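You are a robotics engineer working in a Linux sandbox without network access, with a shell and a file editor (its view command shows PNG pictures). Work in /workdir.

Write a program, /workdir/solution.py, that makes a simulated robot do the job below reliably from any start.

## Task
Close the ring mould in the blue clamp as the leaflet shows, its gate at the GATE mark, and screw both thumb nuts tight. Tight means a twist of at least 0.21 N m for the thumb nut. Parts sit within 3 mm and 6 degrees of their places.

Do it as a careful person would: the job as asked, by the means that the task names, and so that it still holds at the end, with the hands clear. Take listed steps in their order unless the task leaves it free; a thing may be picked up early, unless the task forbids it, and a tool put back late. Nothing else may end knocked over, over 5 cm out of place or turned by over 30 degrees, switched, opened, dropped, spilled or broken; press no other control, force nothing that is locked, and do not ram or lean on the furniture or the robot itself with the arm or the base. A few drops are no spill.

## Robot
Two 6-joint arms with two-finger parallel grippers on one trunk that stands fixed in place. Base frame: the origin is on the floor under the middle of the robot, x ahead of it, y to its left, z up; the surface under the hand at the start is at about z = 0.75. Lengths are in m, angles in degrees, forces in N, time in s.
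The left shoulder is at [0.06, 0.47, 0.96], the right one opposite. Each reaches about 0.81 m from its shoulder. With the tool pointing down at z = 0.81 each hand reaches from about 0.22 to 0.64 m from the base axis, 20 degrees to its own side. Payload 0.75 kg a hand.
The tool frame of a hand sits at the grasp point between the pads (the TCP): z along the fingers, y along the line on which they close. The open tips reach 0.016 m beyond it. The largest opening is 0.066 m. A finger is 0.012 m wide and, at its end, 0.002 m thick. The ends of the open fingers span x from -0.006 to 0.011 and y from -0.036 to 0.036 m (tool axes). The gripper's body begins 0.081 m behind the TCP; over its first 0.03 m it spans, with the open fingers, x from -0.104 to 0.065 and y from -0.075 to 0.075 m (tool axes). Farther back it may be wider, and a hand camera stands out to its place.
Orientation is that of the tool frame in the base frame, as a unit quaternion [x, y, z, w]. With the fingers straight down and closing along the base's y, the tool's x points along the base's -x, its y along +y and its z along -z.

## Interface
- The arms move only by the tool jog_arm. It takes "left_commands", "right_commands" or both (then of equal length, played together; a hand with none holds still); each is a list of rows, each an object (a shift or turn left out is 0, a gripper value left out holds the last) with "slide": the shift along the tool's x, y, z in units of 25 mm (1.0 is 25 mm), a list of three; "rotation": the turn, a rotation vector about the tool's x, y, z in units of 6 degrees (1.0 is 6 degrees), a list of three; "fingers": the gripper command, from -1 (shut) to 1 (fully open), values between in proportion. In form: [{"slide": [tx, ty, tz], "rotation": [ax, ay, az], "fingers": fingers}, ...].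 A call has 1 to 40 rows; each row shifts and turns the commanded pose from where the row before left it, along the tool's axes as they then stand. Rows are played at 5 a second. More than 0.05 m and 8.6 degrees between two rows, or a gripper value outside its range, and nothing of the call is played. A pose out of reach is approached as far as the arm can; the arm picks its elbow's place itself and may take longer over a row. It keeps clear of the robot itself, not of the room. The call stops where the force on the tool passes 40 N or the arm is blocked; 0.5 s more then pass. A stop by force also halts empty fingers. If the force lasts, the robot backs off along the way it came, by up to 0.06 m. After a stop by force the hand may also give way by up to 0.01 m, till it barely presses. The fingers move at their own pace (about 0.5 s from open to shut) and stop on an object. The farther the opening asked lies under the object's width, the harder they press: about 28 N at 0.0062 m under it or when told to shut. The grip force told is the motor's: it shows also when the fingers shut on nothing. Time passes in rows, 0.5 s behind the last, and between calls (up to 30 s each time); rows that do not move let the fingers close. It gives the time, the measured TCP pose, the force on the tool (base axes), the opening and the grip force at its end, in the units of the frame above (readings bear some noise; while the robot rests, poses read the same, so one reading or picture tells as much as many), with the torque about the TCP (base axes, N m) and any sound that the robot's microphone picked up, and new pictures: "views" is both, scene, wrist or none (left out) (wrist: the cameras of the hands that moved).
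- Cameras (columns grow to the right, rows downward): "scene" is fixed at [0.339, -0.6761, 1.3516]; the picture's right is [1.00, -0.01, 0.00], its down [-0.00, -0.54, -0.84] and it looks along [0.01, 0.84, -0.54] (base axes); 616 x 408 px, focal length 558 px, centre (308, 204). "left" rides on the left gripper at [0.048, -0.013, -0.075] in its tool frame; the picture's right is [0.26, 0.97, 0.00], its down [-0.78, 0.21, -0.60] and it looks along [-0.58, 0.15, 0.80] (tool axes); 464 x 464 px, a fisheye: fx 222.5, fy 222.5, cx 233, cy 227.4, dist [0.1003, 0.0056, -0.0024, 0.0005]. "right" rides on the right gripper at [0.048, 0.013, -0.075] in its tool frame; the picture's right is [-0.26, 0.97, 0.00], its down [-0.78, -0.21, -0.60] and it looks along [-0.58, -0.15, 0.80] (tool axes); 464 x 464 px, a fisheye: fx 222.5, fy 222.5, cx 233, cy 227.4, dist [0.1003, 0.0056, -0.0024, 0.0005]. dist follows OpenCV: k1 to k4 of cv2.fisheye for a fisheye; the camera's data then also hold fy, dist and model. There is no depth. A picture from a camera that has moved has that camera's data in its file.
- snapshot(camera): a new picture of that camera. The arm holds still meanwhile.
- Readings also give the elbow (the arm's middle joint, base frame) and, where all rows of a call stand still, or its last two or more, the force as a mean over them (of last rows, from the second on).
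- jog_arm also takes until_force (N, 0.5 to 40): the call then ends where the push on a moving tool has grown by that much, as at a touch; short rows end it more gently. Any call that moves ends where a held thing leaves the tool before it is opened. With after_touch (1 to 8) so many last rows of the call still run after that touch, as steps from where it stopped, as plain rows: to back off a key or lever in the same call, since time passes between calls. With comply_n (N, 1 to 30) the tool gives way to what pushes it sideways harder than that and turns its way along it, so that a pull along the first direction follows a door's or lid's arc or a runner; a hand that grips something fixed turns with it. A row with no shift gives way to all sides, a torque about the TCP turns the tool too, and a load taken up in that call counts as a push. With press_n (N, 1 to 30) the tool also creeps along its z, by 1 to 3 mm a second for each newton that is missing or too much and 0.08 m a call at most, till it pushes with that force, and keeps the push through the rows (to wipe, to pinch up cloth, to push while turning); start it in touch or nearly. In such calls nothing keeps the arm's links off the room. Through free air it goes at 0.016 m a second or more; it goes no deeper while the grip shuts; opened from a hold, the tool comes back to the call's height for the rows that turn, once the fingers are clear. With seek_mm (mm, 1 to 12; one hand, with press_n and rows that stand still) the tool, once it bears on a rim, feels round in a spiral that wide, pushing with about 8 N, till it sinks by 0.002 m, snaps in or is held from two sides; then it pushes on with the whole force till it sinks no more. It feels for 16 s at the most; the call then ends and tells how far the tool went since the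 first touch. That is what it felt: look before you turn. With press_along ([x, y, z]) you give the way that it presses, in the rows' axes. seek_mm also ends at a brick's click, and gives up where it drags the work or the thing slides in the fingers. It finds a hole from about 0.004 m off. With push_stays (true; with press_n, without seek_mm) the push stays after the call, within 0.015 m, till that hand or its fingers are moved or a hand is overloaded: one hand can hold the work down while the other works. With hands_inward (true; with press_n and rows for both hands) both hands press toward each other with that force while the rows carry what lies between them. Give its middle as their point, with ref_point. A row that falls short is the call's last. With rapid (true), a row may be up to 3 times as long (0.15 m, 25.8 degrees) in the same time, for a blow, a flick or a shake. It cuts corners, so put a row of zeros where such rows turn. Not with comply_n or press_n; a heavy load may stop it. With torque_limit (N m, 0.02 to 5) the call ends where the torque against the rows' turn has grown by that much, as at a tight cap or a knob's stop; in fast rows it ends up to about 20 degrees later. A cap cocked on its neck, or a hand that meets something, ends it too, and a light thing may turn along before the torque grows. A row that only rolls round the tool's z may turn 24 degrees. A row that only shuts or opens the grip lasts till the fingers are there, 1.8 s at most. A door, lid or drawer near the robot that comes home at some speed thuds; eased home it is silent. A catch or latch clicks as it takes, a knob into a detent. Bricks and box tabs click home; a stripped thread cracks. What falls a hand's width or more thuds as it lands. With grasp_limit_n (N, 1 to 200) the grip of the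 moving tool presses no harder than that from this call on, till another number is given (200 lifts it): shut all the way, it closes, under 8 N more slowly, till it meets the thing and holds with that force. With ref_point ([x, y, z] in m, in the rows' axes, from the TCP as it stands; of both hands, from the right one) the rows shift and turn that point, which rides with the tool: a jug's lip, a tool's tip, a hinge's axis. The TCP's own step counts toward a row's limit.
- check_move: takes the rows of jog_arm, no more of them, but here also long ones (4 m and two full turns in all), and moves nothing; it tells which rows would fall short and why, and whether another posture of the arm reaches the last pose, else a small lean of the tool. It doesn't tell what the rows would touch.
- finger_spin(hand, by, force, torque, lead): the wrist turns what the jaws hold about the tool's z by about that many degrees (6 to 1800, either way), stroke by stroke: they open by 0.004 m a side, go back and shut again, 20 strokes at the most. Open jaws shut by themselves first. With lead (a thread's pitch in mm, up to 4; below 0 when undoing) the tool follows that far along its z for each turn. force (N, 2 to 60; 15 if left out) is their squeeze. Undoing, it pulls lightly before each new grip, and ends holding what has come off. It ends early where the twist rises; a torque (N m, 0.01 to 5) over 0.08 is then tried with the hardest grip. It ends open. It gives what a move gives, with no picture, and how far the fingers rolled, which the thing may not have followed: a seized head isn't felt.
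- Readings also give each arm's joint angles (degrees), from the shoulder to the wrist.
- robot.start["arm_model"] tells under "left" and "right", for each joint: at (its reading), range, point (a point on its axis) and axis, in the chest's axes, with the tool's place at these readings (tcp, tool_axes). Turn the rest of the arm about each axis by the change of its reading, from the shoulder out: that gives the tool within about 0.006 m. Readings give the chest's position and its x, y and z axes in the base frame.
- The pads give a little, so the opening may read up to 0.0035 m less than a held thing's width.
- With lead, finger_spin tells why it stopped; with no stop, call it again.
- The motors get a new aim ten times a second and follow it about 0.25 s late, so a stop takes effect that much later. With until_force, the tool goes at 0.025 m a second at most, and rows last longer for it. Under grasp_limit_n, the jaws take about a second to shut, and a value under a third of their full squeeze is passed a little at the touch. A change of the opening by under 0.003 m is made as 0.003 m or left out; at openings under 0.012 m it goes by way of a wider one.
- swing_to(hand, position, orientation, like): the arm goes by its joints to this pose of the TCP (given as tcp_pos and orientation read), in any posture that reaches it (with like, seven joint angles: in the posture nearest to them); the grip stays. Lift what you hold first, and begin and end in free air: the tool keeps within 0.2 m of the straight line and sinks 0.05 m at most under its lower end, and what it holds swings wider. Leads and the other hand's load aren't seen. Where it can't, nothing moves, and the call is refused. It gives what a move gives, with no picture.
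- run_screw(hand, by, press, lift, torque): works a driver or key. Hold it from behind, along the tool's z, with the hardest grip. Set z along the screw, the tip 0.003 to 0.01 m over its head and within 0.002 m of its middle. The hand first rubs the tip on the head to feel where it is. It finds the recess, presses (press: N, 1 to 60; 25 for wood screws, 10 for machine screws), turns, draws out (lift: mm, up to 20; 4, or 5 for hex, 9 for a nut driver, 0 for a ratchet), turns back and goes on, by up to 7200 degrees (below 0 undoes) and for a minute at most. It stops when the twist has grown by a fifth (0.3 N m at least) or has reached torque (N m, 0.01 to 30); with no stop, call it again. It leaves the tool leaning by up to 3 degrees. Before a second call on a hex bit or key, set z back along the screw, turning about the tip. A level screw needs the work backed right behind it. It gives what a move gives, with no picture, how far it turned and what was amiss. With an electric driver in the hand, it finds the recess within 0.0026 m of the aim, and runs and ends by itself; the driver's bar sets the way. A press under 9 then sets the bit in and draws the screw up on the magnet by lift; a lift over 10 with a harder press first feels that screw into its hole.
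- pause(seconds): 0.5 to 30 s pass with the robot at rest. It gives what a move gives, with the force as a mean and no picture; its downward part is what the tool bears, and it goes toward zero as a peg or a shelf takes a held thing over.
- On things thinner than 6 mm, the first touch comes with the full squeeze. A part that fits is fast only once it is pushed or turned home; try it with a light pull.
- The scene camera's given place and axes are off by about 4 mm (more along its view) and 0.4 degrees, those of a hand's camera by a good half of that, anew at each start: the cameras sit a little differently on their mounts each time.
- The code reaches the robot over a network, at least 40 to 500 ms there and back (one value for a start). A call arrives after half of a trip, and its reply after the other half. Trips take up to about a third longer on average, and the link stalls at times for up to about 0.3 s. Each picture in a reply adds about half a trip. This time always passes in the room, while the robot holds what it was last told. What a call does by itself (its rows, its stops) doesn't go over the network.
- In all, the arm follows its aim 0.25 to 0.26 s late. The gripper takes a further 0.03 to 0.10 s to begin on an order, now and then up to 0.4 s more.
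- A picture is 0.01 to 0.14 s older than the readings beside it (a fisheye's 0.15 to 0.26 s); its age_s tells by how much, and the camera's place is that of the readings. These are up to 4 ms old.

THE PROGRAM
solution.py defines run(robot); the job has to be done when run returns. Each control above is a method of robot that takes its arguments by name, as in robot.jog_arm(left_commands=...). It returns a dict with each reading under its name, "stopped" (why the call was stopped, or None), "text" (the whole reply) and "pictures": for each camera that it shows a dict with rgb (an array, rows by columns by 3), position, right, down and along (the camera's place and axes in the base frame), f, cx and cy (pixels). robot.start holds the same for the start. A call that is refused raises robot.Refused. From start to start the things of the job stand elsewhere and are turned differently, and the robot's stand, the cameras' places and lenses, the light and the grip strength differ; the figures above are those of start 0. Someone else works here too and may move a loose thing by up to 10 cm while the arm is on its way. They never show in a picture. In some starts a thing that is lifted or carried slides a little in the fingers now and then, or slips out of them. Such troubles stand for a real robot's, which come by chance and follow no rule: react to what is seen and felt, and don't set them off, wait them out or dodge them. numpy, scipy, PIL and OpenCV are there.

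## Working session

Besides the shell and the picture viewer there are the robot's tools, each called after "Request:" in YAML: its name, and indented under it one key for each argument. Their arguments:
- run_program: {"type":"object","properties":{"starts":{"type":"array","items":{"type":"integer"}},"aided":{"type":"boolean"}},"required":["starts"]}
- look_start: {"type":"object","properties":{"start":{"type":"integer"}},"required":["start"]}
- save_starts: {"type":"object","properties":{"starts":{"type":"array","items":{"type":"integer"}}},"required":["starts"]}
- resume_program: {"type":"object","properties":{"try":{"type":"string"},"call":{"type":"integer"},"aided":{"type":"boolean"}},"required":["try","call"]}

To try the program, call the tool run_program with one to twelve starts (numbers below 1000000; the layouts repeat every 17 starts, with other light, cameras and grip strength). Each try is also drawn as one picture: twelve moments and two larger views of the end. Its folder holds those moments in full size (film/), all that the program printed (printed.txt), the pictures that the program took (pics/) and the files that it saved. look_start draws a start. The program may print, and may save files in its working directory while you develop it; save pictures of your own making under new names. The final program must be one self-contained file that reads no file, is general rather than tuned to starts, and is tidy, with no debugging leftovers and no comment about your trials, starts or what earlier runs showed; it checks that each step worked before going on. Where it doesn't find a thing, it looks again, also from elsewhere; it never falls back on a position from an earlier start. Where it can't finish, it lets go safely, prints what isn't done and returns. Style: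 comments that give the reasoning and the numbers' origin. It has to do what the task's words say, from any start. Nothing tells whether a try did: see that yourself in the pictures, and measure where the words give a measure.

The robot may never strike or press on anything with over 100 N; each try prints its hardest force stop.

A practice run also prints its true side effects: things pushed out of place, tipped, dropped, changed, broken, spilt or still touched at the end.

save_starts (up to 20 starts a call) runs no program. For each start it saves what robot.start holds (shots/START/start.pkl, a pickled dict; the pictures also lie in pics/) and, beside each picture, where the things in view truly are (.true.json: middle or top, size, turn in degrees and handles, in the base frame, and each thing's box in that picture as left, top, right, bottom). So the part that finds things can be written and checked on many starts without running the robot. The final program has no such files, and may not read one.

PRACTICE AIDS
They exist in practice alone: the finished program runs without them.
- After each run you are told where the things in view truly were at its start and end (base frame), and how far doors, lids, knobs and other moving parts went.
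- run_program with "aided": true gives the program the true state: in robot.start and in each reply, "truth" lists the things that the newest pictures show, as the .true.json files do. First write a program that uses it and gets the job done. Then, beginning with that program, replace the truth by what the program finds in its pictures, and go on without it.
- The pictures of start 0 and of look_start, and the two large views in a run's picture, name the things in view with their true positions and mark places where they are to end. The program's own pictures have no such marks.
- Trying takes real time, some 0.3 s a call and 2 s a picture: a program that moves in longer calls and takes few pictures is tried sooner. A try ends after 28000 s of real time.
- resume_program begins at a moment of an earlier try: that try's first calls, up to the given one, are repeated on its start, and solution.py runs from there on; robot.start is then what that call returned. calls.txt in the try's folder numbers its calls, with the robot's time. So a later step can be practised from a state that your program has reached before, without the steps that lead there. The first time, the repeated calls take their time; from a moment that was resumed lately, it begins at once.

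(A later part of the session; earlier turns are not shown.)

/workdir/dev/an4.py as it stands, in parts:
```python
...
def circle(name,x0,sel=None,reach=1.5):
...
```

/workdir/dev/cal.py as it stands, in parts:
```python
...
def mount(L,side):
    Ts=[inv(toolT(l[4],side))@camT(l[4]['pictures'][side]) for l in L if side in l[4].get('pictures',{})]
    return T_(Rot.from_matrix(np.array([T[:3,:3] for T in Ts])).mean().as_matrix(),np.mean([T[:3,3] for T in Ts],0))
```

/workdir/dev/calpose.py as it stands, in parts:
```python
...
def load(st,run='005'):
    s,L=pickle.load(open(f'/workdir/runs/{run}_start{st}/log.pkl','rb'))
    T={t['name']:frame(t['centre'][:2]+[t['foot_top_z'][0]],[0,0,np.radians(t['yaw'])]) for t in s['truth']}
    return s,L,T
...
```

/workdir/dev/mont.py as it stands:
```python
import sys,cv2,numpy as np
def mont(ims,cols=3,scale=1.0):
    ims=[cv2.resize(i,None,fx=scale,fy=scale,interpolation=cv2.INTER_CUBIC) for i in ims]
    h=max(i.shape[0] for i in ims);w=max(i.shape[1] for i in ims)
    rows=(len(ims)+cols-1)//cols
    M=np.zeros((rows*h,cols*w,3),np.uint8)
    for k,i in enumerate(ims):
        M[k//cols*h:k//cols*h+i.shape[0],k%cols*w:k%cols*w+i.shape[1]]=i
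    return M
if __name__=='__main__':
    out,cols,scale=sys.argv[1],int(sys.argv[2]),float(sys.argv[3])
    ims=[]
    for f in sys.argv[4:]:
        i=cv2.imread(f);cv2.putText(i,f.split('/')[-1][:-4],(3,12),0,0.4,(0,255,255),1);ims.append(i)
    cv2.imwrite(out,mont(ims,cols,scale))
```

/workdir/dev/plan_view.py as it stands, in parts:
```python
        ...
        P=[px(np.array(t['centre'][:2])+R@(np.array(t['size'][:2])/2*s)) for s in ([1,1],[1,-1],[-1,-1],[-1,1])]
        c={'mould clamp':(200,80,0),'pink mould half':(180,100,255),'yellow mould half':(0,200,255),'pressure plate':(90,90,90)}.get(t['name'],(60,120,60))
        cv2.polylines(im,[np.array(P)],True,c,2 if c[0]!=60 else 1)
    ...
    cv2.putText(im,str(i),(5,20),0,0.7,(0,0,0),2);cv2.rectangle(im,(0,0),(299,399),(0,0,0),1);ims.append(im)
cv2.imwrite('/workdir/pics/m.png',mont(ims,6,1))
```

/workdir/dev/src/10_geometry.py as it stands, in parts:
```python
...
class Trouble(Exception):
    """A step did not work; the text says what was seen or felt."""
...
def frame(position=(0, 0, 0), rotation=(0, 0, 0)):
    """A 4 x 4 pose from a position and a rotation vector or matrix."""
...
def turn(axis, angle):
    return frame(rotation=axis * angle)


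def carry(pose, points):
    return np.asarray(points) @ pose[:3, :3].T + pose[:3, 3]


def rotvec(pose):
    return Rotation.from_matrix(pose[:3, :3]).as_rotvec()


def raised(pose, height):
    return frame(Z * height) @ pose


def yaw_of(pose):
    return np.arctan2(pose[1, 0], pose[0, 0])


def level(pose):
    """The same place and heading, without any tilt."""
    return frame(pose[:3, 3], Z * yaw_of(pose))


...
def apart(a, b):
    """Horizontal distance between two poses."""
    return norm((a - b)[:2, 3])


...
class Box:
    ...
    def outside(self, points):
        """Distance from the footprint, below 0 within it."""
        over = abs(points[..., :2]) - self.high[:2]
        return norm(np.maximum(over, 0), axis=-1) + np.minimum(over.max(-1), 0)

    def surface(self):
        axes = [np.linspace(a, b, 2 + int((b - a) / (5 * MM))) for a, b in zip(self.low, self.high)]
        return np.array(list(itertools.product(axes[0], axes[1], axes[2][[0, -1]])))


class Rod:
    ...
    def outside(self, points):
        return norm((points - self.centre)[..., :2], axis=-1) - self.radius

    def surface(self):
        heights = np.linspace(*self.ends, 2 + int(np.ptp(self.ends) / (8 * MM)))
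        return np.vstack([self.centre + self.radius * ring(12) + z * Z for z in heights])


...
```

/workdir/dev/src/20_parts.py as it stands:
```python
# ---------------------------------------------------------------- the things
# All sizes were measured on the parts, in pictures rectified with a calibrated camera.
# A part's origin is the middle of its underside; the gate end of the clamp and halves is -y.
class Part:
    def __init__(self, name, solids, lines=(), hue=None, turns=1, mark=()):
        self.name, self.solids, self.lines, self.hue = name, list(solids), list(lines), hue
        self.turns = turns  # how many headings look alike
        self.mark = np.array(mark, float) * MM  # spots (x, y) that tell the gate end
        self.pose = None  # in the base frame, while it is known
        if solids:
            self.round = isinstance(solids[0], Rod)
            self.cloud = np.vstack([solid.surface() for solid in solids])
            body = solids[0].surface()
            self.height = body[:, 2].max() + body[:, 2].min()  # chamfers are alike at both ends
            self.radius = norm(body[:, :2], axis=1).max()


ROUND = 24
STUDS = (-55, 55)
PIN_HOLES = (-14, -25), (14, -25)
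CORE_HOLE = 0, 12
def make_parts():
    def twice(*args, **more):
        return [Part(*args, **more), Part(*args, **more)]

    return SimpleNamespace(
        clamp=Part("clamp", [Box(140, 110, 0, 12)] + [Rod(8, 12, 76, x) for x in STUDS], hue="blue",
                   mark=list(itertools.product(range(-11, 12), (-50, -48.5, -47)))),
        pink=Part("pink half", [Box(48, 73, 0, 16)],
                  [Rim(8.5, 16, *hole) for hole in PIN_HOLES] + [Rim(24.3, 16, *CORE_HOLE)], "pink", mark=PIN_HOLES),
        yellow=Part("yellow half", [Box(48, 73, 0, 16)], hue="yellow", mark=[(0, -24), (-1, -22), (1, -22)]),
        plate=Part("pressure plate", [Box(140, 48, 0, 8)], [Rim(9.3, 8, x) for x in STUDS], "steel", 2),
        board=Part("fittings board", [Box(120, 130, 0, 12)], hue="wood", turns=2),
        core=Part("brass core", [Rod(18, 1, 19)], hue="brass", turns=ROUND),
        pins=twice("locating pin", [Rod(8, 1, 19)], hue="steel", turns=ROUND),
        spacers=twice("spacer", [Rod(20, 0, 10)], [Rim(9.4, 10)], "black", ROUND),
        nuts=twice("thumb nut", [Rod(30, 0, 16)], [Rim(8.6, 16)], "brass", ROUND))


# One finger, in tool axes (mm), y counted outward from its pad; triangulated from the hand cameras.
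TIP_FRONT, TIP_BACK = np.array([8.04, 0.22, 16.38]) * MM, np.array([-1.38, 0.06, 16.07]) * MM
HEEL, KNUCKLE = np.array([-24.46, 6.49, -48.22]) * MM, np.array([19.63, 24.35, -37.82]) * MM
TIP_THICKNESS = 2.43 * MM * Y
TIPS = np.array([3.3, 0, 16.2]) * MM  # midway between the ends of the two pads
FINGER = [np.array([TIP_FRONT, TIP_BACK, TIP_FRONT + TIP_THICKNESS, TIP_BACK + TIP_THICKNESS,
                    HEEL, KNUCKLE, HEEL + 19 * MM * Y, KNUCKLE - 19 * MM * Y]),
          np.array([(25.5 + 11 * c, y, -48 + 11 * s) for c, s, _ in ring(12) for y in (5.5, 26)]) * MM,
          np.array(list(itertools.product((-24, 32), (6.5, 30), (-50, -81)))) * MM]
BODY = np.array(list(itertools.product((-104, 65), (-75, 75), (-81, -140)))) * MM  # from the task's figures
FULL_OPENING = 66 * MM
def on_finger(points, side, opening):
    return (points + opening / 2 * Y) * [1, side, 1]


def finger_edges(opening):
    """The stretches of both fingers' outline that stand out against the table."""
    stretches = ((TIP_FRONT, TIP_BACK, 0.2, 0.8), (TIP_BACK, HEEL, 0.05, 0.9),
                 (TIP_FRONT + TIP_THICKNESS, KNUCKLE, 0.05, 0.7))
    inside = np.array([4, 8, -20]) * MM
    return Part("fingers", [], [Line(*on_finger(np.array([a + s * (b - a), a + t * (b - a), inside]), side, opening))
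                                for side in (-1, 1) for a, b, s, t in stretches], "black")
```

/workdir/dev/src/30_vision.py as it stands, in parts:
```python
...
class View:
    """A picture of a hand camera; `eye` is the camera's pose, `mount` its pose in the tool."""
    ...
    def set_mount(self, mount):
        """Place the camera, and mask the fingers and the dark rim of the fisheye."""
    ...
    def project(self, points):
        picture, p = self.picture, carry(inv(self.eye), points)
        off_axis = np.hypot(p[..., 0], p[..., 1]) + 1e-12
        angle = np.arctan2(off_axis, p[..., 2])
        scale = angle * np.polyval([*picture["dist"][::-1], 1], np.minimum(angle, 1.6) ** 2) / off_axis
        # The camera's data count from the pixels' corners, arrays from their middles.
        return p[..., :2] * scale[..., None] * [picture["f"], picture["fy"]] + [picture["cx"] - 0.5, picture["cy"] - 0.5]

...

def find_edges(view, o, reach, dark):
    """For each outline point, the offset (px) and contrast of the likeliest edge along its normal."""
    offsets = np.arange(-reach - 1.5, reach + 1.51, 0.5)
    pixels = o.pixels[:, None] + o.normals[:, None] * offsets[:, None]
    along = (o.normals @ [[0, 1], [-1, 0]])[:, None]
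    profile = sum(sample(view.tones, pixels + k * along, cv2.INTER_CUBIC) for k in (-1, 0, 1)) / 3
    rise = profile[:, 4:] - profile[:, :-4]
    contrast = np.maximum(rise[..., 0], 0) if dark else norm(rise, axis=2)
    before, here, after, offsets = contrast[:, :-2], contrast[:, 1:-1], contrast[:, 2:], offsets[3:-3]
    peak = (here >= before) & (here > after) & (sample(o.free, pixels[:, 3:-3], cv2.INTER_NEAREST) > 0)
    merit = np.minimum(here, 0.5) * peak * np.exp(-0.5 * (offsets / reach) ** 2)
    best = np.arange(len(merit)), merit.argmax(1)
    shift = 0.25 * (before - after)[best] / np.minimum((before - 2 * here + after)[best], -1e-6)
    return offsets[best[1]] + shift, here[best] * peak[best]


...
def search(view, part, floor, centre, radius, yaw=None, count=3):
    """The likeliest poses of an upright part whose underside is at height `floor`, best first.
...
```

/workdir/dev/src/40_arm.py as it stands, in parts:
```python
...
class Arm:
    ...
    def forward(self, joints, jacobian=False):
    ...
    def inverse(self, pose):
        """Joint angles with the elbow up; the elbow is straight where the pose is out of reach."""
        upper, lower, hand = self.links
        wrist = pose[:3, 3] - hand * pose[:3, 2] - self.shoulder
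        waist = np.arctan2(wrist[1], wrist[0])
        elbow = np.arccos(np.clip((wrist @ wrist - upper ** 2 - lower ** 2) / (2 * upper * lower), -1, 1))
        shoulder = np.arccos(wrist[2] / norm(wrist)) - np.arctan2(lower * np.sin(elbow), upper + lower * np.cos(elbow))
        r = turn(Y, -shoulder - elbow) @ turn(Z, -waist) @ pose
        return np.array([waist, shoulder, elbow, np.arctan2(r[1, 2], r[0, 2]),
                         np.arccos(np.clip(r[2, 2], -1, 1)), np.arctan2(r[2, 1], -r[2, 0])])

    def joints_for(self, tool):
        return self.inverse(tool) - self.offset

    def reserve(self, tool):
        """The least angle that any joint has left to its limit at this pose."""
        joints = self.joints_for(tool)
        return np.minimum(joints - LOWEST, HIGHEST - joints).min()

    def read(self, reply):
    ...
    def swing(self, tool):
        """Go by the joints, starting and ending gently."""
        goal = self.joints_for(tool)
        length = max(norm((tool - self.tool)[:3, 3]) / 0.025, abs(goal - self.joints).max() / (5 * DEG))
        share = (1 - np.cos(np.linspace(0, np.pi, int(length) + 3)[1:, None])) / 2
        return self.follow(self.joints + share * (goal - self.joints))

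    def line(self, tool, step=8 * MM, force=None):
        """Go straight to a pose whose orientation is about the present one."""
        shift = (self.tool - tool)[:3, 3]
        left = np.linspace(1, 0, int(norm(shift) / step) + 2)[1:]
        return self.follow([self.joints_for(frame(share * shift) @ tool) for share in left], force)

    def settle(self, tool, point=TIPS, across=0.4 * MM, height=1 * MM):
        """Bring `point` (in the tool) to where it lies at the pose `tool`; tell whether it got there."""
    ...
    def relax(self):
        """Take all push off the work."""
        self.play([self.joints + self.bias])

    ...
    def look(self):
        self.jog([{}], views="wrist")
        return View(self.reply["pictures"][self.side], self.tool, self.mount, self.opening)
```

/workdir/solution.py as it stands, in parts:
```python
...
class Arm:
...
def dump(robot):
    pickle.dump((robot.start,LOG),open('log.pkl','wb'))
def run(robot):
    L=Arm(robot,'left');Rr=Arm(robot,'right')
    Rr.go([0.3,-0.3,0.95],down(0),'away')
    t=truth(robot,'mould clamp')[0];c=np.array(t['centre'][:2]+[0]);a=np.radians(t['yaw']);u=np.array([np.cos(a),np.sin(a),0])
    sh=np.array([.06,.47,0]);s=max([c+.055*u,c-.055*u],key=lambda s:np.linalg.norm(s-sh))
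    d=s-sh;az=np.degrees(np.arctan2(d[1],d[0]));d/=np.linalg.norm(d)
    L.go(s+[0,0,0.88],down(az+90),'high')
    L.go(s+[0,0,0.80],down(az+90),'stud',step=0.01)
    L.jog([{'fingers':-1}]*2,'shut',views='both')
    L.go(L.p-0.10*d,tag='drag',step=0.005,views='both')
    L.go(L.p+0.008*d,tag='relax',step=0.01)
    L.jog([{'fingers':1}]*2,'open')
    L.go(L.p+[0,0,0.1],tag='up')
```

```bash
cd /workdir/dev/src; python3 - <<'E'
s=open('20_parts.py').read()
s=s.replace("""    def __init__(self, name, solids, lines=(), hue=None, turns=1, mark=()):""","""    def __init__(self, name, solids, lines=(), hue=None, turns=1, mark=(), pinch=0):""")
s=s.replace("""        self.pose = None  #""","""        self.pinch = pinch * MM  # the height of the fingertips over the underside, when it is held
        self.pose = None  #""")
s=s.replace("""            self.cloud = np.vstack([solid.surface() for solid in solids])
            body = solids[0].surface()
""","""            self.clouds = [solid.surface() for solid in solids]
            body = self.clouds[0]
""")
s=s.replace("""            self.radius = norm(body[:, :2], axis=1).max()
""","""            self.radius = norm(body[:, :2], axis=1).max()
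            self.width = 2 * (self.radius if self.round else solids[0].high[:2].min())
""")
a=s.index("    return SimpleNamespace(\n        clamp");b=s.index("\n\n# One finger")
s=s[:a]+'''    pegs = [Rod(6, 12, 19, i * x, j * y) for x, y in ((27.5, 29.5), (19, 40)) for i in (-1, 1) for j in (-1, 1)]
    return SimpleNamespace(
        clamp=Part("clamp", [Box(140, 110, 0, 12)] + [Rod(8, 12, 76, x) for x in STUDS] + pegs, hue="blue",
                   mark=list(itertools.product(range(-11, 12), (-50, -48.5, -47)))),
        pink=Part("pink half", [Box(48, 73, 0, 16)],
                  [Rim(8.5, 16, *hole) for hole in PIN_HOLES] + [Rim(24.3, 16, *CORE_HOLE)], "pink",
                  mark=PIN_HOLES, pinch=8),
        yellow=Part("yellow half", [Box(48, 73, 0, 16)], hue="yellow", mark=[(0, -24), (-1, -22), (1, -22)], pinch=6),
        plate=Part("pressure plate", [Box(140, 48, 0, 8)], [Rim(9.3, 8, x) for x in STUDS], "steel", 2, pinch=2.5),
        rest=Part("plate rest", [Box(82, 60, 0, 12)]),
        board=Part("fittings board", [Box(120, 130, 0, 12)], hue="wood", turns=2),
        core=Part("brass core", [Rod(18, 1, 19)], hue="brass", turns=ROUND, pinch=13),
        pins=twice("locating pin", [Rod(8, 1, 19)], hue="steel", turns=ROUND, pinch=13),
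        spacers=twice("spacer", [Rod(20, 0, 10)], [Rim(9.4, 10)], "black", ROUND, pinch=3.5),
        nuts=twice("thumb nut", [Rod(30, 0, 16)], [Rim(8.6, 16)], "brass", ROUND, pinch=6))
'''+s[b:]
open('20_parts.py','w').write(s)
E
cat > 50_plan.py <<'E'


# ---------------------------------------------------------------- choosing grasps

DOWN = frame(rotation=np.diag([-1.0, 1.0, -1.0]))  # fingers down; the camera is on the side of -x
FINGER_PLANES = [ConvexHull(hull).equations for hull in FINGER]
BODY_PLANES = ConvexHull(BODY).equations
ROOM_TO_GRASP, ROOM_TO_RELEASE = 12 * MM, 6 * MM  # how much wider than the part the fingers open
LIFT = 0.1  # the highest that a part is carried over the table: 24 mm over the studs


def hand_gaps(tool, opening, obstacles):
    """The gap between the hand and the table, and between the hand and each solid near it."""
    corners = carry(tool, np.vstack([on_finger(np.vstack(FINGER), side, opening) for side in (-1, 1)] + [BODY]))
    gaps = [corners[:, 2].min() - TABLE]
    for part in obstacles:
        if apart(part.pose, tool) < part.radius + 0.17:
            local, to_tool = carry(inv(part.pose), corners), inv(tool) @ part.pose
            for solid, cloud in zip(part.solids, part.clouds):
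                gap = np.maximum(solid.outside(local), local[:, 2] - cloud[:, 2].max()).min()
                points = carry(to_tool, cloud)
                folded = np.c_[points[:, 0], abs(points[:, 1]) - opening / 2, points[:, 2]]
                for where, planes in [(points, BODY_PLANES)] + [(folded, planes) for planes in FINGER_PLANES]:
                    gap = min(gap, (where @ planes[:, :3].T + planes[:, 3]).max(1).min())
                gaps.append(gap)
    return np.array(gaps)


def strain(arm, tool, rise):
    """How awkward a pose is for the arm, from which it also has to go up by `rise`; inf if it can't."""
    high = raised(tool, rise)
    if min(arm.reserve(tool), arm.reserve(high)) < 0:
        return np.inf
    joints = arm.joints_for(high)
    return (max(0, 42 * DEG - joints[2]) / (20 * DEG)) ** 2 + 0.1 * (joints[5] / (90 * DEG)) ** 2


def easiest(arm, choices, opening, obstacles, rise):
    """Of (cost, tool pose, anything) choices the cheapest, counting strain and nearness to obstacles."""
    best = (np.inf, None, None)
    rated = [(cost + strain(arm, tool, rise), tool, extra) for cost, tool, extra in choices]
    for cost, tool, extra in sorted(rated, key=lambda choice: choice[0]):
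        if cost >= best[0]:
            break
        gaps = hand_gaps(tool, opening, obstacles)
        cost += 3 * np.exp(-gaps / (2 * MM)).sum() if gaps.min() > -0.5 * MM else np.inf
        if cost < best[0]:
            best = cost, tool, extra
    return best


def likenesses(part, pose):
    return [pose @ turn(Z, 2 * np.pi * k / part.turns) for k in range(part.turns)]


def holds(part):
    """The ways to hold a part, as (cost, pose of the tool in the part).

    Leaning about the line of closing leaves the pads flat on the part, and each 10 degrees
    of it add some 30 mm to the arm's reach.
    """
    if part.round:
        headings, shifts = [0], [0]
    else:
        across = 0 if part.solids[0].high[0] > part.solids[0].high[1] else np.pi / 2
        headings, shifts = across + np.arange(2 // part.turns) * np.pi, (-20, -10, 0, 10, 20)
    for heading, shift, lean in itertools.product(headings, shifts, (-20, -10, 0, 10, 20, 30, 40)):
        tips = frame([shift * MM, 0, part.pinch]) @ turn(Y, -lean * DEG) @ DOWN
        yield (lean / 22) ** 2 + (shift / 18) ** 2, turn(Z, heading) @ tips @ frame(-TIPS)


def ways_to_take(part, pose, hold):
    """Choices for easiest(). A box may be taken a little askew: the closing pads set it square."""
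    tips = frame(carry(hold, TIPS))
    across = hold[:3, 1]
    skews = [(0, 0)] if part.turns != 2 else itertools.product((0, -10, 10), (0, -6, 6))
    for (skew, roll), likeness in itertools.product(skews, likenesses(part, pose)):
        askew = turn(Z, skew * DEG) @ turn(np.cross(across, Z), roll * DEG)
        yield (skew / 8) ** 2 + (roll / 4) ** 2, likeness @ tips @ askew @ inv(tips) @ hold, likeness


def plan_move(arm, part, sources, goals, obstacles):
    """The cheapest way for one arm to take the part from one of `sources` to one of `goals`."""
    best = SimpleNamespace(cost=np.inf)
    for cost, hold in sorted(holds(part), key=lambda way: way[0]):
        if cost >= best.cost:
            break
        taking, tool, source = easiest(arm, [way for pose in sources for way in ways_to_take(part, pose, hold)],
                                       part.width + ROOM_TO_GRASP, obstacles, 0.05)
        if cost + taking < best.cost:
            putting, _, goal = easiest(arm, [(0, g @ hold, g) for pose in goals for g in likenesses(part, pose)],
                                       part.width + ROOM_TO_RELEASE, obstacles, TABLE + LIFT - goals[0][2, 3])
            if cost + taking + putting < best.cost:
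                best = SimpleNamespace(cost=cost + taking + putting, arm=arm, tool=tool, source=source, goal=goal)
    return best


def viewpoint(arm, target, distance, roll=0, lean=0, sideways=0):
    """A pose that shows `target` in the upper half of the picture, where no finger is; angles in degrees.

    The hand leans outward as much more as the arm needs.
    """
    outward = turn(Z, np.arctan2(*(target - arm.shoulder)[1::-1]))
    in_tool = arm.mount[:3, 3] * [1, 0, 1] + distance * np.array([-np.sin(10 * DEG), 0, np.cos(10 * DEG)])
    for more in range(0, 60, 3):
        attitude = outward @ turn(X, sideways * DEG) @ turn(Y, -(lean + more) * DEG) @ turn(Z, roll * DEG) @ DOWN
        tool = frame(target) @ attitude @ frame(-in_tool)
        if arm.reserve(tool) > 0 and arm.joints_for(tool)[2] > 30 * DEG:
            return tool
    raise Trouble("a place is too far away to be looked at")
E
cat > 60_job.py <<'E'


# ---------------------------------------------------------------- the job

RESTING = (3, 3, 0.6, 0.3, 0.3, 4)  # doubt in the pose of a thing that lies flat (mm, degrees)
# Roll, outward lean and sideways lean (degrees) and opening (mm) for the pictures that calibrate a hand.
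STATIONS = (0, 0, 0, 66), (80, 10, 15, 40), (0, 35, 0, 14), (-80, 20, -15, 66), (-140, 0, 10, 26)


class Job:
    def __init__(self, robot):
        self.robot = robot
        self.left, self.right = Arm(robot, "left"), Arm(robot, "right")
        self.parts = make_parts()
        self.everything = [p for entry in vars(self.parts).values() for p in (entry if isinstance(entry, list) else [entry])]

    def around(self, *but):
        """The things whose places are known."""
        return [part for part in self.everything if part.pose is not None and part not in but]

    # ---- moving about

    def park(self, arm):
        """Back to the arm's own side, clear of the other arm and of the table."""
        self.travel(arm, frame([0.3, 0.75 * arm.shoulder[1], TABLE + 0.2]) @ DOWN)

    def travel(self, arm, tool):
        """Up, across over whatever stands near the way, and down to the pose."""
        other = self.right if arm is self.left else self.left
        if apart(other.tool, tool) < 0.3 and abs(other.tool[1, 3]) < 0.3:
            self.park(other)
        way = [arm.forward(q) for q in np.linspace(arm.joints, arm.joints_for(tool), 12) + arm.offset]
        span = max(0.07, arm.held.radius + 0.03 if arm.held else 0)
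        top = TABLE
        for part in self.around(arm.held):
            points = carry(part.pose, np.vstack(part.clouds))
            near = cKDTree([carry(pose, TIPS)[:2] for pose in way]).query(points[:, :2])[0] < span
            top = points[near, 2].max(initial=top)
        lowest = carry(arm.grip, arm.held.clouds[0]) if arm.held else TIPS[None]
        up, down = (max(0, top + 22 * MM - carry(pose, lowest)[:, 2].min()) for pose in (arm.tool, tool))
        if up:
            arm.line(self.within_reach(arm, raised(arm.tool, up)))
        arm.swing(self.within_reach(arm, raised(tool, down)))
        if down:
            arm.line(tool)

    @staticmethod
    def within_reach(arm, tool):
        """The pose, drawn toward the shoulder if the arm would be overstretched there."""
        inward = (arm.shoulder - tool[:3, 3]) * [1, 1, 0]
        for share in np.arange(0, 0.2, 0.005):
            if arm.joints_for(frame(share * inward) @ tool)[2] > LOWEST[2]:
                break
        return frame(share * inward) @ tool

    # ---- calibrating

    def calibrate(self, arm, anchor):
        """Find the camera's true mount from the fingers, then the joints' offsets from views of `anchor`."""
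        shots = []
        for *angles, opening in STATIONS:
            arm.swing(viewpoint(arm, carry(anchor.pose, anchor.height * Z), 0.22, *angles))
            arm.fingers(opening * MM)
            shots.append((arm.look(), arm.joints))
        sights = [(View(view.picture, np.eye(4), arm.mount, view.opening), finger_edges(view.opening)) for view, _ in shots]
        fingers = fit(sights, np.eye(4), arm.mount, (3, 3, 3, 0.3, 0.3, 0.3), reaches=(12, 8, 5, 3, 2, 2))
        if fingers.match < 0.5:
            raise Trouble(f"the {arm.side} camera doesn't show its fingers where they should be")
        arm.mount = inv(fingers.pose) @ arm.mount
        sightings = []
        for view, joints in shots:
            view.tool = arm.forward(joints + arm.offset)
            view.set_mount(arm.mount)
            fits = [fit([(view, anchor)], pose, pose, (10, 10, 10, 5, 5, 5), reaches=(8, 6, 4, 3, 2, 2))
                    for _, pose in search(view, anchor, TABLE, anchor.pose[:2, 3], 0.06, yaw_of(anchor.pose), 1)]
            best = max(fits, key=lambda found: found.match)
            if best.match > 0.6 and best.share > 0.5:
                spread = inv(best.information + np.eye(6)) + np.diag(np.repeat([0.15 * MM, 0.05 * DEG], 3) ** 2)
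                sightings.append((joints, inv(view.tool) @ best.pose, inv(np.linalg.cholesky(spread))))
                misfit = self.solve_offsets(arm, anchor, sightings)
        if len(sightings) < 4 or misfit > 2:
            raise Trouble(f"the {arm.side} hand's views of the {anchor.name} don't agree")
        arm.read(arm.reply)

    @staticmethod
    def solve_offsets(arm, anchor, sightings):
        """The offsets that make all sightings show one flat pose; gives their misfit in standard deviations."""
        def misfits(values):
            pose = frame([*values[6:8], TABLE], Z * values[8])
            gaps = [(weight, inv(pose) @ arm.forward(joints + values[:6]) @ seen) for joints, seen, weight in sightings]
            # The arm's joints are off by about a degree, the wrist's by several.
            prior = values[:6] / (np.array([0.3, 1, 1, 4, 4, 4]) * DEG)
            return np.concatenate([weight @ np.r_[gap[:3, 3], rotvec(gap)] for weight, gap in gaps] + [prior])

        solution = least_squares(misfits, np.r_[arm.offset, anchor.pose[:2, 3], yaw_of(anchor.pose)], loss="soft_l1")
        arm.offset, anchor.pose = solution.x[:6], frame([*solution.x[6:8], TABLE], Z * solution.x[8])
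        return np.sqrt(np.mean(solution.fun ** 2))

    # ---- looking at things

    def confirm(self, view, part, radius=0.012):
        """Look for a resting part where it is believed to be, and correct its pose."""
        flat = level(part.pose)
        flat[2, 3] = part.floor
        guesses = [flat] + [pose for _, pose in search(view, part, part.floor, flat[:2, 3], radius, yaw_of(flat), 1)]
        fits = [fit([(view, part)], pose, pose, RESTING, self.around()) for pose in guesses]
        best = max(fits, key=lambda found: found.match)
        if best.match > 0.6 and best.share > 0.25:
            part.pose = best.pose
            return True
        return False

    def feel_grip(self, arm, view):
        """Measure how the held part sits in the fingers."""
        part = arm.held
        # The pads fix it sideways; along them it can slide and pivot.
        found = fit([(view, part)], part.pose, arm.tool @ frame(TIPS), (2, 0.3, 1, 1, 3, 0.7), self.around())
        arm.grip, part.pose = inv(arm.tool) @ found.pose, found.pose
        return found.match > 0.6

    # ---- taking and putting

    def take(self, plan, part):
        arm = plan.arm
        part.pose = plan.source
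        hold = inv(part.pose) @ plan.tool
        self.travel(arm, raised(plan.tool, 0.05))
        arm.fingers(FULL_OPENING)
        if not self.confirm(arm.look(), part):
            raise Trouble(f"the {part.name} isn't where it was seen")
        tool = level(part.pose) @ hold
        arm.fingers(part.width + ROOM_TO_GRASP)
        arm.line(raised(tool, 0.022))
        arm.settle(raised(tool, 0.014), across=1 * MM, height=3 * MM)
        arm.line(raised(tool, 0.004))
        arm.settle(tool, across=0.6 * MM, height=0.8 * MM)
        arm.relax()
        arm.fingers(0)
        if abs(arm.opening - part.width) > 4 * MM:
            raise Trouble(f"the fingers didn't close on the {part.name}")
        arm.held, arm.grip = part, squeezed(inv(arm.tool) @ part.pose, part)
        arm.line(raised(arm.tool, 0.03), step=4 * MM)
        self.feel_grip(arm, arm.look())

    def sink(self, arm, tool, force):
        """Go straight down to the pose, pushing with up to `force` where it sticks; gives the height left."""
        push = 0
        while True:
            left = arm.tool[2, 3] - tool[2, 3]
            arm.line(raised(tool, max(left - 3 * MM, -2 * MM)), force=-push * Z)
            gain = left - (arm.tool[2, 3] - tool[2, 3])
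            if gain < 0.7 * MM and push >= force:
                return left - gain
            push = push + 1.5 if gain < 0.7 * MM else max(push - 1.5, 0) if gain > 2.5 * MM else push

    def put(self, arm, base, seat, entry):
        """Lower the held part to the pose `seat` on `base`; it may first touch at `entry` above that."""
        part = arm.held
        seat = min(likenesses(part, seat), key=lambda pose: easiest(
            arm, [(0, base.pose @ pose @ inv(arm.grip), None)], part.width + ROOM_TO_RELEASE, self.around(part), 0.05)[0])
        def goal():
            return base.pose @ seat @ inv(arm.grip)

        self.travel(arm, raised(goal(), entry + 0.025))
        for clear in (0.012, 0.003):
            view = arm.look()
            self.feel_grip(arm, view)
            self.confirm(view, base)
            arm.settle(raised(goal(), entry + clear), arm.grip[:3, 3], across=clear / 10)
        return self.sink(arm, goal(), 4)

    def let_go(self, arm):
        part = arm.held
        arm.relax()
        arm.held = None
        part.floor = part.pose[2, 3]
        arm.fingers(part.width + ROOM_TO_RELEASE)
        arm.line(raised(arm.tool, 0.04), step=4 * MM)


def squeezed(grip, part):
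    """The pose of a part in the tool once the pads have centred it and set it square."""
    axis = np.cross(grip[:3, 2], np.cross(Y, grip[:3, 2])) if part.round else grip[:3, abs(grip[1, :2]).argmax()]
    square = frame(rotation=np.cross(axis * np.sign(axis[1]), Y))
    grip = frame(TIPS) @ square @ frame(-TIPS) @ grip
    grip[1, 3] = 0
    return grip
E
cat > ../hook.py <<'E'


# ================= DEV HOOK
import pickle, time, traceback, sys
np.set_printoptions(precision=2, suppress=True, linewidth=200)
LOGF = open("dev.log", "w")
def say(*a):
    print(f"[{REC.n}]", *a, file=LOGF, flush=True)
class REC:
    n = 0; log = []
class Recorder:
    def __init__(s, robot):
        s.robot = robot; s.start = robot.start; s.Refused = robot.Refused
    def __getattr__(s, name):
        def call(**k):
            r = getattr(s.robot, name)(**k); REC.n += 1
            slim = dict(r)
            if r.get("pictures"):
                slim["pictures"] = {c: dict(p, rgb=cv2.imencode(".png", p["rgb"])[1]) for c, p in r["pictures"].items()}
            REC.log.append((name, k, slim))
            if r["stopped"] or "out of reach" in r["text"]: say("STOP", name, r["stopped"], "reach" in r["text"])
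            return r
        return call
def true_pose(t):
    return frame(t["centre"][:2] + [t["foot_top_z"][0]], Z * t["yaw"] * DEG)
NAMES = {"clamp": "mould clamp", "pink half": "pink mould half", "yellow half": "yellow mould half"}
def truths(reply, part):
    return [t for t in reply.get("truth") or [] if t["name"] == NAMES.get(part.name, part.name)]
def p6(T):
    return np.r_[T[:3, 3] / MM, rotvec(T) / DEG]
def trace(cls, name, show):
    f = getattr(cls, name)
    def g(*a, **k):
        r = f(*a, **k); say(name, *show(r, *a, **k)); return r
    setattr(cls, name, g)
_fit = fit
FITS = []
def fit(sights, pose, pivot, doubt, others=(), **k):
    r = _fit(sights, pose, pivot, doubt, others, **k)
    say("  fit", sights[0][1].name, f"share {r.share:.2f} match {r.match:.2f}", getattr(r, "change", np.zeros(6)) / np.repeat([MM, DEG], 3))
    FITS.append((REC.n, sights[0][1].name, sights[0][0].eye, r.pose, r.match))
    return r
def _err(arm, tool):
    return np.r_[(tool - arm.tool)[:3, 3] / MM, rotvec(tool @ inv(arm.tool)) / DEG]
trace(Arm, "line", lambda r, arm, tool, step=0, force=None: (arm.side[0], "err", _err(arm, tool), "F", force, "bias", arm.bias / DEG))
trace(Arm, "settle", lambda r, arm, tool, point=TIPS, **k: (r, (carry(tool, point) - carry(arm.tool, point)) / MM))
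trace(Arm, "fingers", lambda r, arm, o: (f"{o/MM:.1f} -> {arm.opening/MM:.1f}",))
trace(Job, "sink", lambda r, *a: (f"left {r/MM:.2f}",))
trace(Job, "calibrate", lambda r, job, arm, anchor: (arm.side, arm.offset / DEG, p6(anchor.pose), arm.mount[:3, 3] / MM))
_so = Job.solve_offsets
def _so2(arm, anchor, s):
    r = _so(arm, anchor, s); say("solve", len(s), f"{r:.2f}", arm.offset / DEG); return r
Job.solve_offsets = staticmethod(_so2)
def dev_run(robot, body):
    rec = Recorder(robot); t0 = time.process_time()
    try:
        body(rec)
    except Exception:
        say(traceback.format_exc()); print(traceback.format_exc()[-600:])
    finally:
        pickle.dump((robot.start, REC.log, FITS), open("rec.pkl", "wb")); say("cpu", time.process_time() - t0)
E
cat > ../exp.py <<'E'
def body(robot):
    job = Job(robot); P = job.parts; L, R = job.left, job.right
    job.park(R); job.park(L)
    seen = robot.snapshot(camera="scene")
    used = set()
    for part in job.everything:
        for t in truths(seen, part):
            if tuple(t["centre"]) + (t["name"],) not in used:
                used.add(tuple(t["centre"]) + (t["name"],)); part.pose = true_pose(t); part.floor = part.pose[2, 3]; break
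    job.calibrate(L, P.clamp)
    def step(part, base, seat, entry):
        say("=====", part.name)
        plan = plan_move(L, part, [part.pose], [base.pose @ seat], job.around(part))
        say("plan", plan.cost, L.joints_for(plan.tool) / DEG)
        job.take(plan, part)
        left = job.put(L, base, seat, entry * MM)
        say("rel", p6(inv(base.pose) @ part.pose))
        L.look()
        job.let_go(L); v = L.look(); job.confirm(v, part)
        say("truth", truths(L.reply, part))
    step(P.pink, P.clamp, frame(12 * MM * Z), 8)
    P.pins.sort(key=lambda p: -p.pose[1, 3])
    for pin, hole in zip(P.pins, PIN_HOLES):
        step(pin, P.pink, frame(np.r_[hole, 4] * MM), 12)
    step(P.core, P.pink, frame(np.r_[CORE_HOLE, 4] * MM), 12)
    step(P.yellow, P.pink, frame(16 * MM * Z), 12)
def run(robot):
    dev_run(robot, body)
E
cat > ../build.sh <<'E'
#!/bin/bash
# build.sh [extra files]: solution.py = src/* + extras
cd /workdir; cat dev/src/*.py > solution.py; for f in "$@"; do cat dev/$f >> solution.py; done; python3 -m py_compile solution.py && rm -rf __pycache__
E
chmod +x ../build.sh; ../build.sh hook.py exp.py
```

```text
(no output)
```

Request:
run_program:
  starts: [6]
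  aided: true

```text
start 6: the program ran to its end; ended at 17 s after 9 calls; force stops 0; side effects: none; picture: runs/009_start6/film.png
truly, at the start (base frame, m): mould clamp middle [0.439, 0.217, 0.788], turned 132.0 degrees; pink mould half middle [0.339, 0.385, 0.758], turned 176.0 degrees; brass core middle [0.308, -0.032, 0.772], turned -108.0 degrees; yellow mould half middle [0.517, 0.371, 0.758], turned 55.0 degrees; pressure plate middle [0.524, -0.06, 0.766], turned -96.0 degrees; locating pin middle [0.33, 0.045, 0.766], turned -108.0 degrees; spacer middle [0.367, 0.022, 0.767], turned -108.0 degrees; locating pin middle [0.317, 0.007, 0.766], turned -108.0 degrees; spacer middle [0.348, -0.035, 0.767], turned -108.0 degrees; thumb nut middle [0.409, 0.008, 0.77], turned -108.0 degrees; thumb nut middle [0.39, -0.049, 0.77], turned -108.0 degrees; fittings board middle [0.36, -0.007, 0.756], turned -108.0 degrees; plate rest middle [0.524, -0.06, 0.756], turned -96.0 degrees; ring case middle [0.44, 0.535, 0.769], turned -89.0 degrees; ring case middle [0.355, 0.535, 0.769], turned -94.0 degrees; ring case middle [0.525, 0.535, 0.769], turned -86.0 degrees
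truly, at the end (base frame, m): mould clamp middle [0.439, 0.217, 0.788], turned 132.0 degrees; pink mould half middle [0.339, 0.385, 0.758], turned 176.0 degrees; brass core middle [0.308, -0.032, 0.772], turned -108.0 degrees; yellow mould half middle [0.517, 0.371, 0.758], turned 55.0 degrees; pressure plate middle [0.524, -0.06, 0.766], turned -96.0 degrees; locating pin middle [0.33, 0.045, 0.766], turned -108.0 degrees; spacer middle [0.367, 0.022, 0.767], turned -108.0 degrees; locating pin middle [0.317, 0.007, 0.766], turned -108.0 degrees; spacer middle [0.348, -0.035, 0.767], turned -108.0 degrees; thumb nut middle [0.409, 0.008, 0.77], turned -108.0 degrees; thumb nut middle [0.39, -0.049, 0.77], turned -108.0 degrees; fittings board middle [0.36, -0.007, 0.756], turned -108.0 degrees; counterweight middle [0.525, -0.481, 0.767], turned -90.0 degrees; plate rest middle [0.524, -0.06, 0.756], turned -96.0 degrees; mould leaflet middle [0.741, 0.163, 0.883], turned -100.0 degrees; counterweight middle [0.525, -0.549, 0.767], turned -90.0 degrees
  body(rec)
    ~~~~^^^^^
  File "solution.py", line 978, in body
    job.calibrate(L, P.clamp)
    ~~~~~~~~~~~~~^^^^^^^^^^^^
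  File "solution.py", line 941, in g
    r = f(*a, **k); say(name, *show(r, *a, **k)); return r
  File "solution.py", line 782, in calibrate
    arm.swing(viewpoint(arm, carry(anchor.pose, anchor.height * Z), 0.22, *angles))
              ~~~~~~~~~^^^^^^^^^^^^^^^^^^^^^^^^^^^^^^^^^^^^^^^^^^^^^^^^^^^^^^^^^^^
  File "solution.py", line 720, in viewpoint
    raise Trouble("a place is too far away to be looked at")
<run_path>.Trouble: a place is too far away to be looked at
```

```bash
cd /workdir/dev/src; python3 - <<'E'
s=open('50_plan.py').read()
s=s.replace("for more in range(0, 60, 3):","for more in sorted(range(-30, 80, 3), key=abs):")
s=s.replace("The hand leans outward as much more as the arm needs.","The outward lean is changed as far as the arm needs.")
open('50_plan.py','w').write(s)
s=open('60_job.py').read()
s=s.replace("STATIONS = (0, 0, 0, 66),","STATIONS = (0, -18, 0, 66),")
open('60_job.py','w').write(s)
E
../build.sh hook.py exp.py
```

```text
(no output)
```

Request:
run_program:
  starts: [6]
  aided: true

```text
start 6: the program ran to its end; ended at 39 s after 18 calls; force stops 0; side effects: none; picture: runs/010_start6/film.png
truly, at the start (base frame, m): mould clamp middle [0.439, 0.217, 0.788], turned 132.0 degrees; pink mould half middle [0.339, 0.385, 0.758], turned 176.0 degrees; brass core middle [0.308, -0.032, 0.772], turned -108.0 degrees; yellow mould half middle [0.517, 0.371, 0.758], turned 55.0 degrees; pressure plate middle [0.524, -0.06, 0.766], turned -96.0 degrees; locating pin middle [0.33, 0.045, 0.766], turned -108.0 degrees; spacer middle [0.367, 0.022, 0.767], turned -108.0 degrees; locating pin middle [0.317, 0.007, 0.766], turned -108.0 degrees; spacer middle [0.348, -0.035, 0.767], turned -108.0 degrees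; thumb nut middle [0.409, 0.008, 0.77], turned -108.0 degrees; thumb nut middle [0.39, -0.049, 0.77], turned -108.0 degrees; fittings board middle [0.36, -0.007, 0.756], turned -108.0 degrees; plate rest middle [0.524, -0.06, 0.756], turned -96.0 degrees; ring case middle [0.44, 0.535, 0.769], turned -89.0 degrees; ring case middle [0.355, 0.535, 0.769], turned -94.0 degrees; ring case middle [0.525, 0.535, 0.769], turned -86.0 degrees
truly, at the end (base frame, m): mould clamp middle [0.439, 0.217, 0.788], turned 132.0 degrees; pink mould half middle [0.339, 0.385, 0.758], turned 176.0 degrees; brass core middle [0.308, -0.032, 0.772], turned -108.0 degrees; yellow mould half middle [0.517, 0.371, 0.758], turned 55.0 degrees; pressure plate middle [0.524, -0.06, 0.766], turned -96.0 degrees; locating pin middle [0.33, 0.045, 0.766], turned -108.0 degrees; spacer middle [0.367, 0.022, 0.767], turned -108.0 degrees; locating pin middle [0.317, 0.007, 0.766], turned -108.0 degrees; spacer middle [0.348, -0.035, 0.767], turned -108.0 degrees; thumb nut middle [0.409, 0.008, 0.77], turned -108.0 degrees; thumb nut middle [0.39, -0.049, 0.77], turned -108.0 degrees; fittings board middle [0.36, -0.007, 0.756], turned -108.0 degrees; plate rest middle [0.524, -0.06, 0.756], turned -96.0 degrees; mould leaflet middle [0.741, 0.163, 0.883], turned -100.0 degrees; counterweight middle [0.525, -0.481, 0.767], turned -90.0 degrees; counterweight middle [0.525, -0.549, 0.767], turned -90.0 degrees
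Traceback (most recent call last):
  File "solution.py", line 964, in dev_run
    body(rec)
    ~~~~^^^^^
  File "solution.py", line 978, in body
    job.calibrate(L, P.clamp)
    ~~~~~~~~~~~~~^^^^^^^^^^^^
  File "solution.py", line 941, in g
    r = f(*a, **k); say(name, *show(r, *a, **k)); return r
  File "solution.py", line 802, in calibrate
    raise Trouble(f"the {arm.side} hand's views of the {anchor.name} don't agree")
<run_path>.Trouble: the left hand's views of the clamp don't agree
```

```bash
cd /workdir; d=$(ls -dt runs/*/ | head -1); cut -c1-150 $d/dev.log | head -90
```

```text
[5] fingers 66.0 -> 66.0
[8] fingers 40.0 -> 40.0
[11] fingers 14.0 -> 14.0
[14] fingers 66.0 -> 66.0
[17] fingers 26.0 -> 26.0
[18]   fit fingers share 1.00 match 0.97 [ 1.14 -0.17  9.16 -0.3  -0.13 -0.2 ]
[18]   fit clamp share 0.90 match 0.95 [ 1.07 -0.2   0.01  2.97  2.28 -0.65]
[18] solve 1 0.26 [-0.    0.24  0.16  2.99  1.42 -0.8 ]
[18]   fit clamp share 0.90 match 0.89 [ 0.96 -5.82 -4.2   5.81  1.38 -1.04]
[18] solve 2 4.67 [-0.   -0.32  0.99  5.68  0.04  6.78]
[18]   fit clamp share 0.98 match 0.84 [-5.02  0.44  0.32 -1.46 -2.08  0.07]
[18] solve 3 7.61 [ 0.   -0.78  1.54  4.76 -0.29  3.49]
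[18]   fit clamp share 0.98 match 0.76 [-4.08  3.9  -3.99 -0.56  0.66  1.12]
[18] solve 4 7.06 [ 0.   -0.67  1.17  4.42 -0.1   4.12]
[18]   fit clamp share 0.86 match 0.97 [ 0.43 -0.25  0.73 -0.02  1.32 -0.39]
[18] solve 5 6.70 [ 0.   -0.32  0.77  4.77  0.09  4.31]
[18] Traceback (most recent call last):
  File "solution.py", line 964, in dev_run
    body(rec)
    ~~~~^^^^^
  File "solution.py", line 978, in body
    job.calibrate(L, P.clamp)
    ~~~~~~~~~~~~~^^^^^^^^^^^^
  File "solution.py", line 941, in g
    r = f(*a, **k); say(name, *show(r, *a, **k)); return r
  File "solution.py", line 802, in calibrate
    raise Trouble(f"the {arm.side} hand's views of the {anchor.name} don't agree")
<run_path>.Trouble: the left hand's views of the clamp don't agree

[18] cpu 1.44894377
```

```bash
cd /workdir; cat > dev/rp.py <<'E'
"""offline helpers: load the current sources, replay a recorded run, draw fits"""
import sys,glob,pickle,os,cv2,numpy as np
sys.path.insert(0,'/workdir/dev')
from mont import mont
np.set_printoptions(precision=2,suppress=True,linewidth=200)
def source(*extra):
    g={'__name__':'sol'}
    for f in sorted(glob.glob('/workdir/dev/src/*.py'))+['/workdir/dev/'+e for e in extra]:
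        exec(compile(open(f).read(),f,'exec'),g)
    return g
def rundir(n):
    return sorted(glob.glob(f'/workdir/runs/{n}*'))[0] if n else max(glob.glob('/workdir/runs/*'),key=os.path.getmtime)
def fat(r):
    r=dict(r)
    if r.get('pictures'): r['pictures']={c:dict(p,rgb=cv2.imdecode(p['rgb'],1)) for c,p in r['pictures'].items()}
    return r
class End(BaseException): pass
class Replay:
    class Refused(Exception): pass
    def __init__(s,n,upto=10**9):
        s.start,s.log,s.fits=pickle.load(open(rundir(n)+'/rec.pkl','rb'));s.i=0;s.upto=upto
    def __getattr__(s,name):
        def call(**k):
            if s.i>=min(len(s.log),s.upto): raise End()
            nm,kk,r=s.log[s.i];s.i+=1
            if nm!=name or set(k)!=set(kk): print('diverged at',s.i,name,list(k),'vs',nm,list(kk));raise End()
            return fat(r)
        return call
def draw(g,view,part,pose,others=(),z=3,half=None,gamma=0.8,im=None):
    o=g['outline'](view,part,pose,others)
    im=cv2.resize((255*(view.picture['rgb'][:,:,::-1]/255)**gamma).astype(np.uint8),None,fx=z,fy=z,interpolation=cv2.INTER_CUBIC)
    if len(o.pixels):
        d,c=g['find_edges'](view,o,2,not part.solids)
        for u,dd,cc,sh in zip(o.pixels,d,c,o.sharp):
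            cv2.circle(im,tuple(int(v) for v in (u+.5)*z),1,(255,0,255) if cc<.06 else (255,128,0) if not sh else (0,255,0) if abs(dd)<.7 else (0,0,255),-1)
    if half:
        c=(view.project(g['carry'](pose,[0,0,getattr(part,'height',0)/2]))*z).astype(int);c=np.clip(c,half,464*z-half)
        im=im[c[1]-half:c[1]+half,c[0]-half:c[0]+half].copy()
    return im
def replay(n,upto=10**9,extra=('hook.py','exp.py'),keep=lambda n,name:True,z=3,half=None):
    """re-run the program on the recorded replies; gives (globals, [(call,name,image)])"""
    os.makedirs('/tmp/rp',exist_ok=True);os.chdir('/tmp/rp');g=source(*extra);R=Replay(n,upto);out=[];f=g['fit']
    def fit(sights,pose,pivot,doubt,others=(),**k):
        r=f(sights,pose,pivot,doubt,others,**k)
        for v,p in sights:
            if keep(R.i,p.name):
                im=draw(g,v,p,r.pose,others,z,half);cv2.putText(im,f'{R.i} {p.name} {r.match:.2f}',(3,14),0,.5,(0,255,255),1);out.append((R.i,p.name,im))
        return r
    g['fit']=fit
    try: g['run'](R)
    except End: pass
    os.chdir('/workdir');return g,out
def show(out,cols=3,scale=1): cv2.imwrite('/workdir/pics/m.png',mont([o[-1] if isinstance(o,tuple) else o for o in out],cols,scale))
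E
python3 - <<'E'
import sys;sys.path.insert(0,'dev')
from rp import *
g,out=replay('010',z=2)
show([o[2][:800] for o in out[:3]+out[5:8]],3,0.6)
E
```

```text
Traceback (most recent call last):
  File "/workdir/dev/hook.py", line 57, in dev_run
    body(rec)
    ~~~~^^^^^
  File "/workdir/dev/exp.py", line 10, in body
    job.calibrate(L, P.clamp)
    ~~~~~~~~~~~~~^^^^^^^^^^^^
  File "/workdir/dev/hook.py", line 34, in g
    r = f(*a, **k); say(name, *show(r, *a, **k)); return r
  File "/workdir/dev/src/60_job.py", line 82, in calibrate
    raise Trouble(f"the {arm.side} hand's views of the {anchor.name} don't agree")
sol.Trouble: the left hand's views of the clamp don't agree
```

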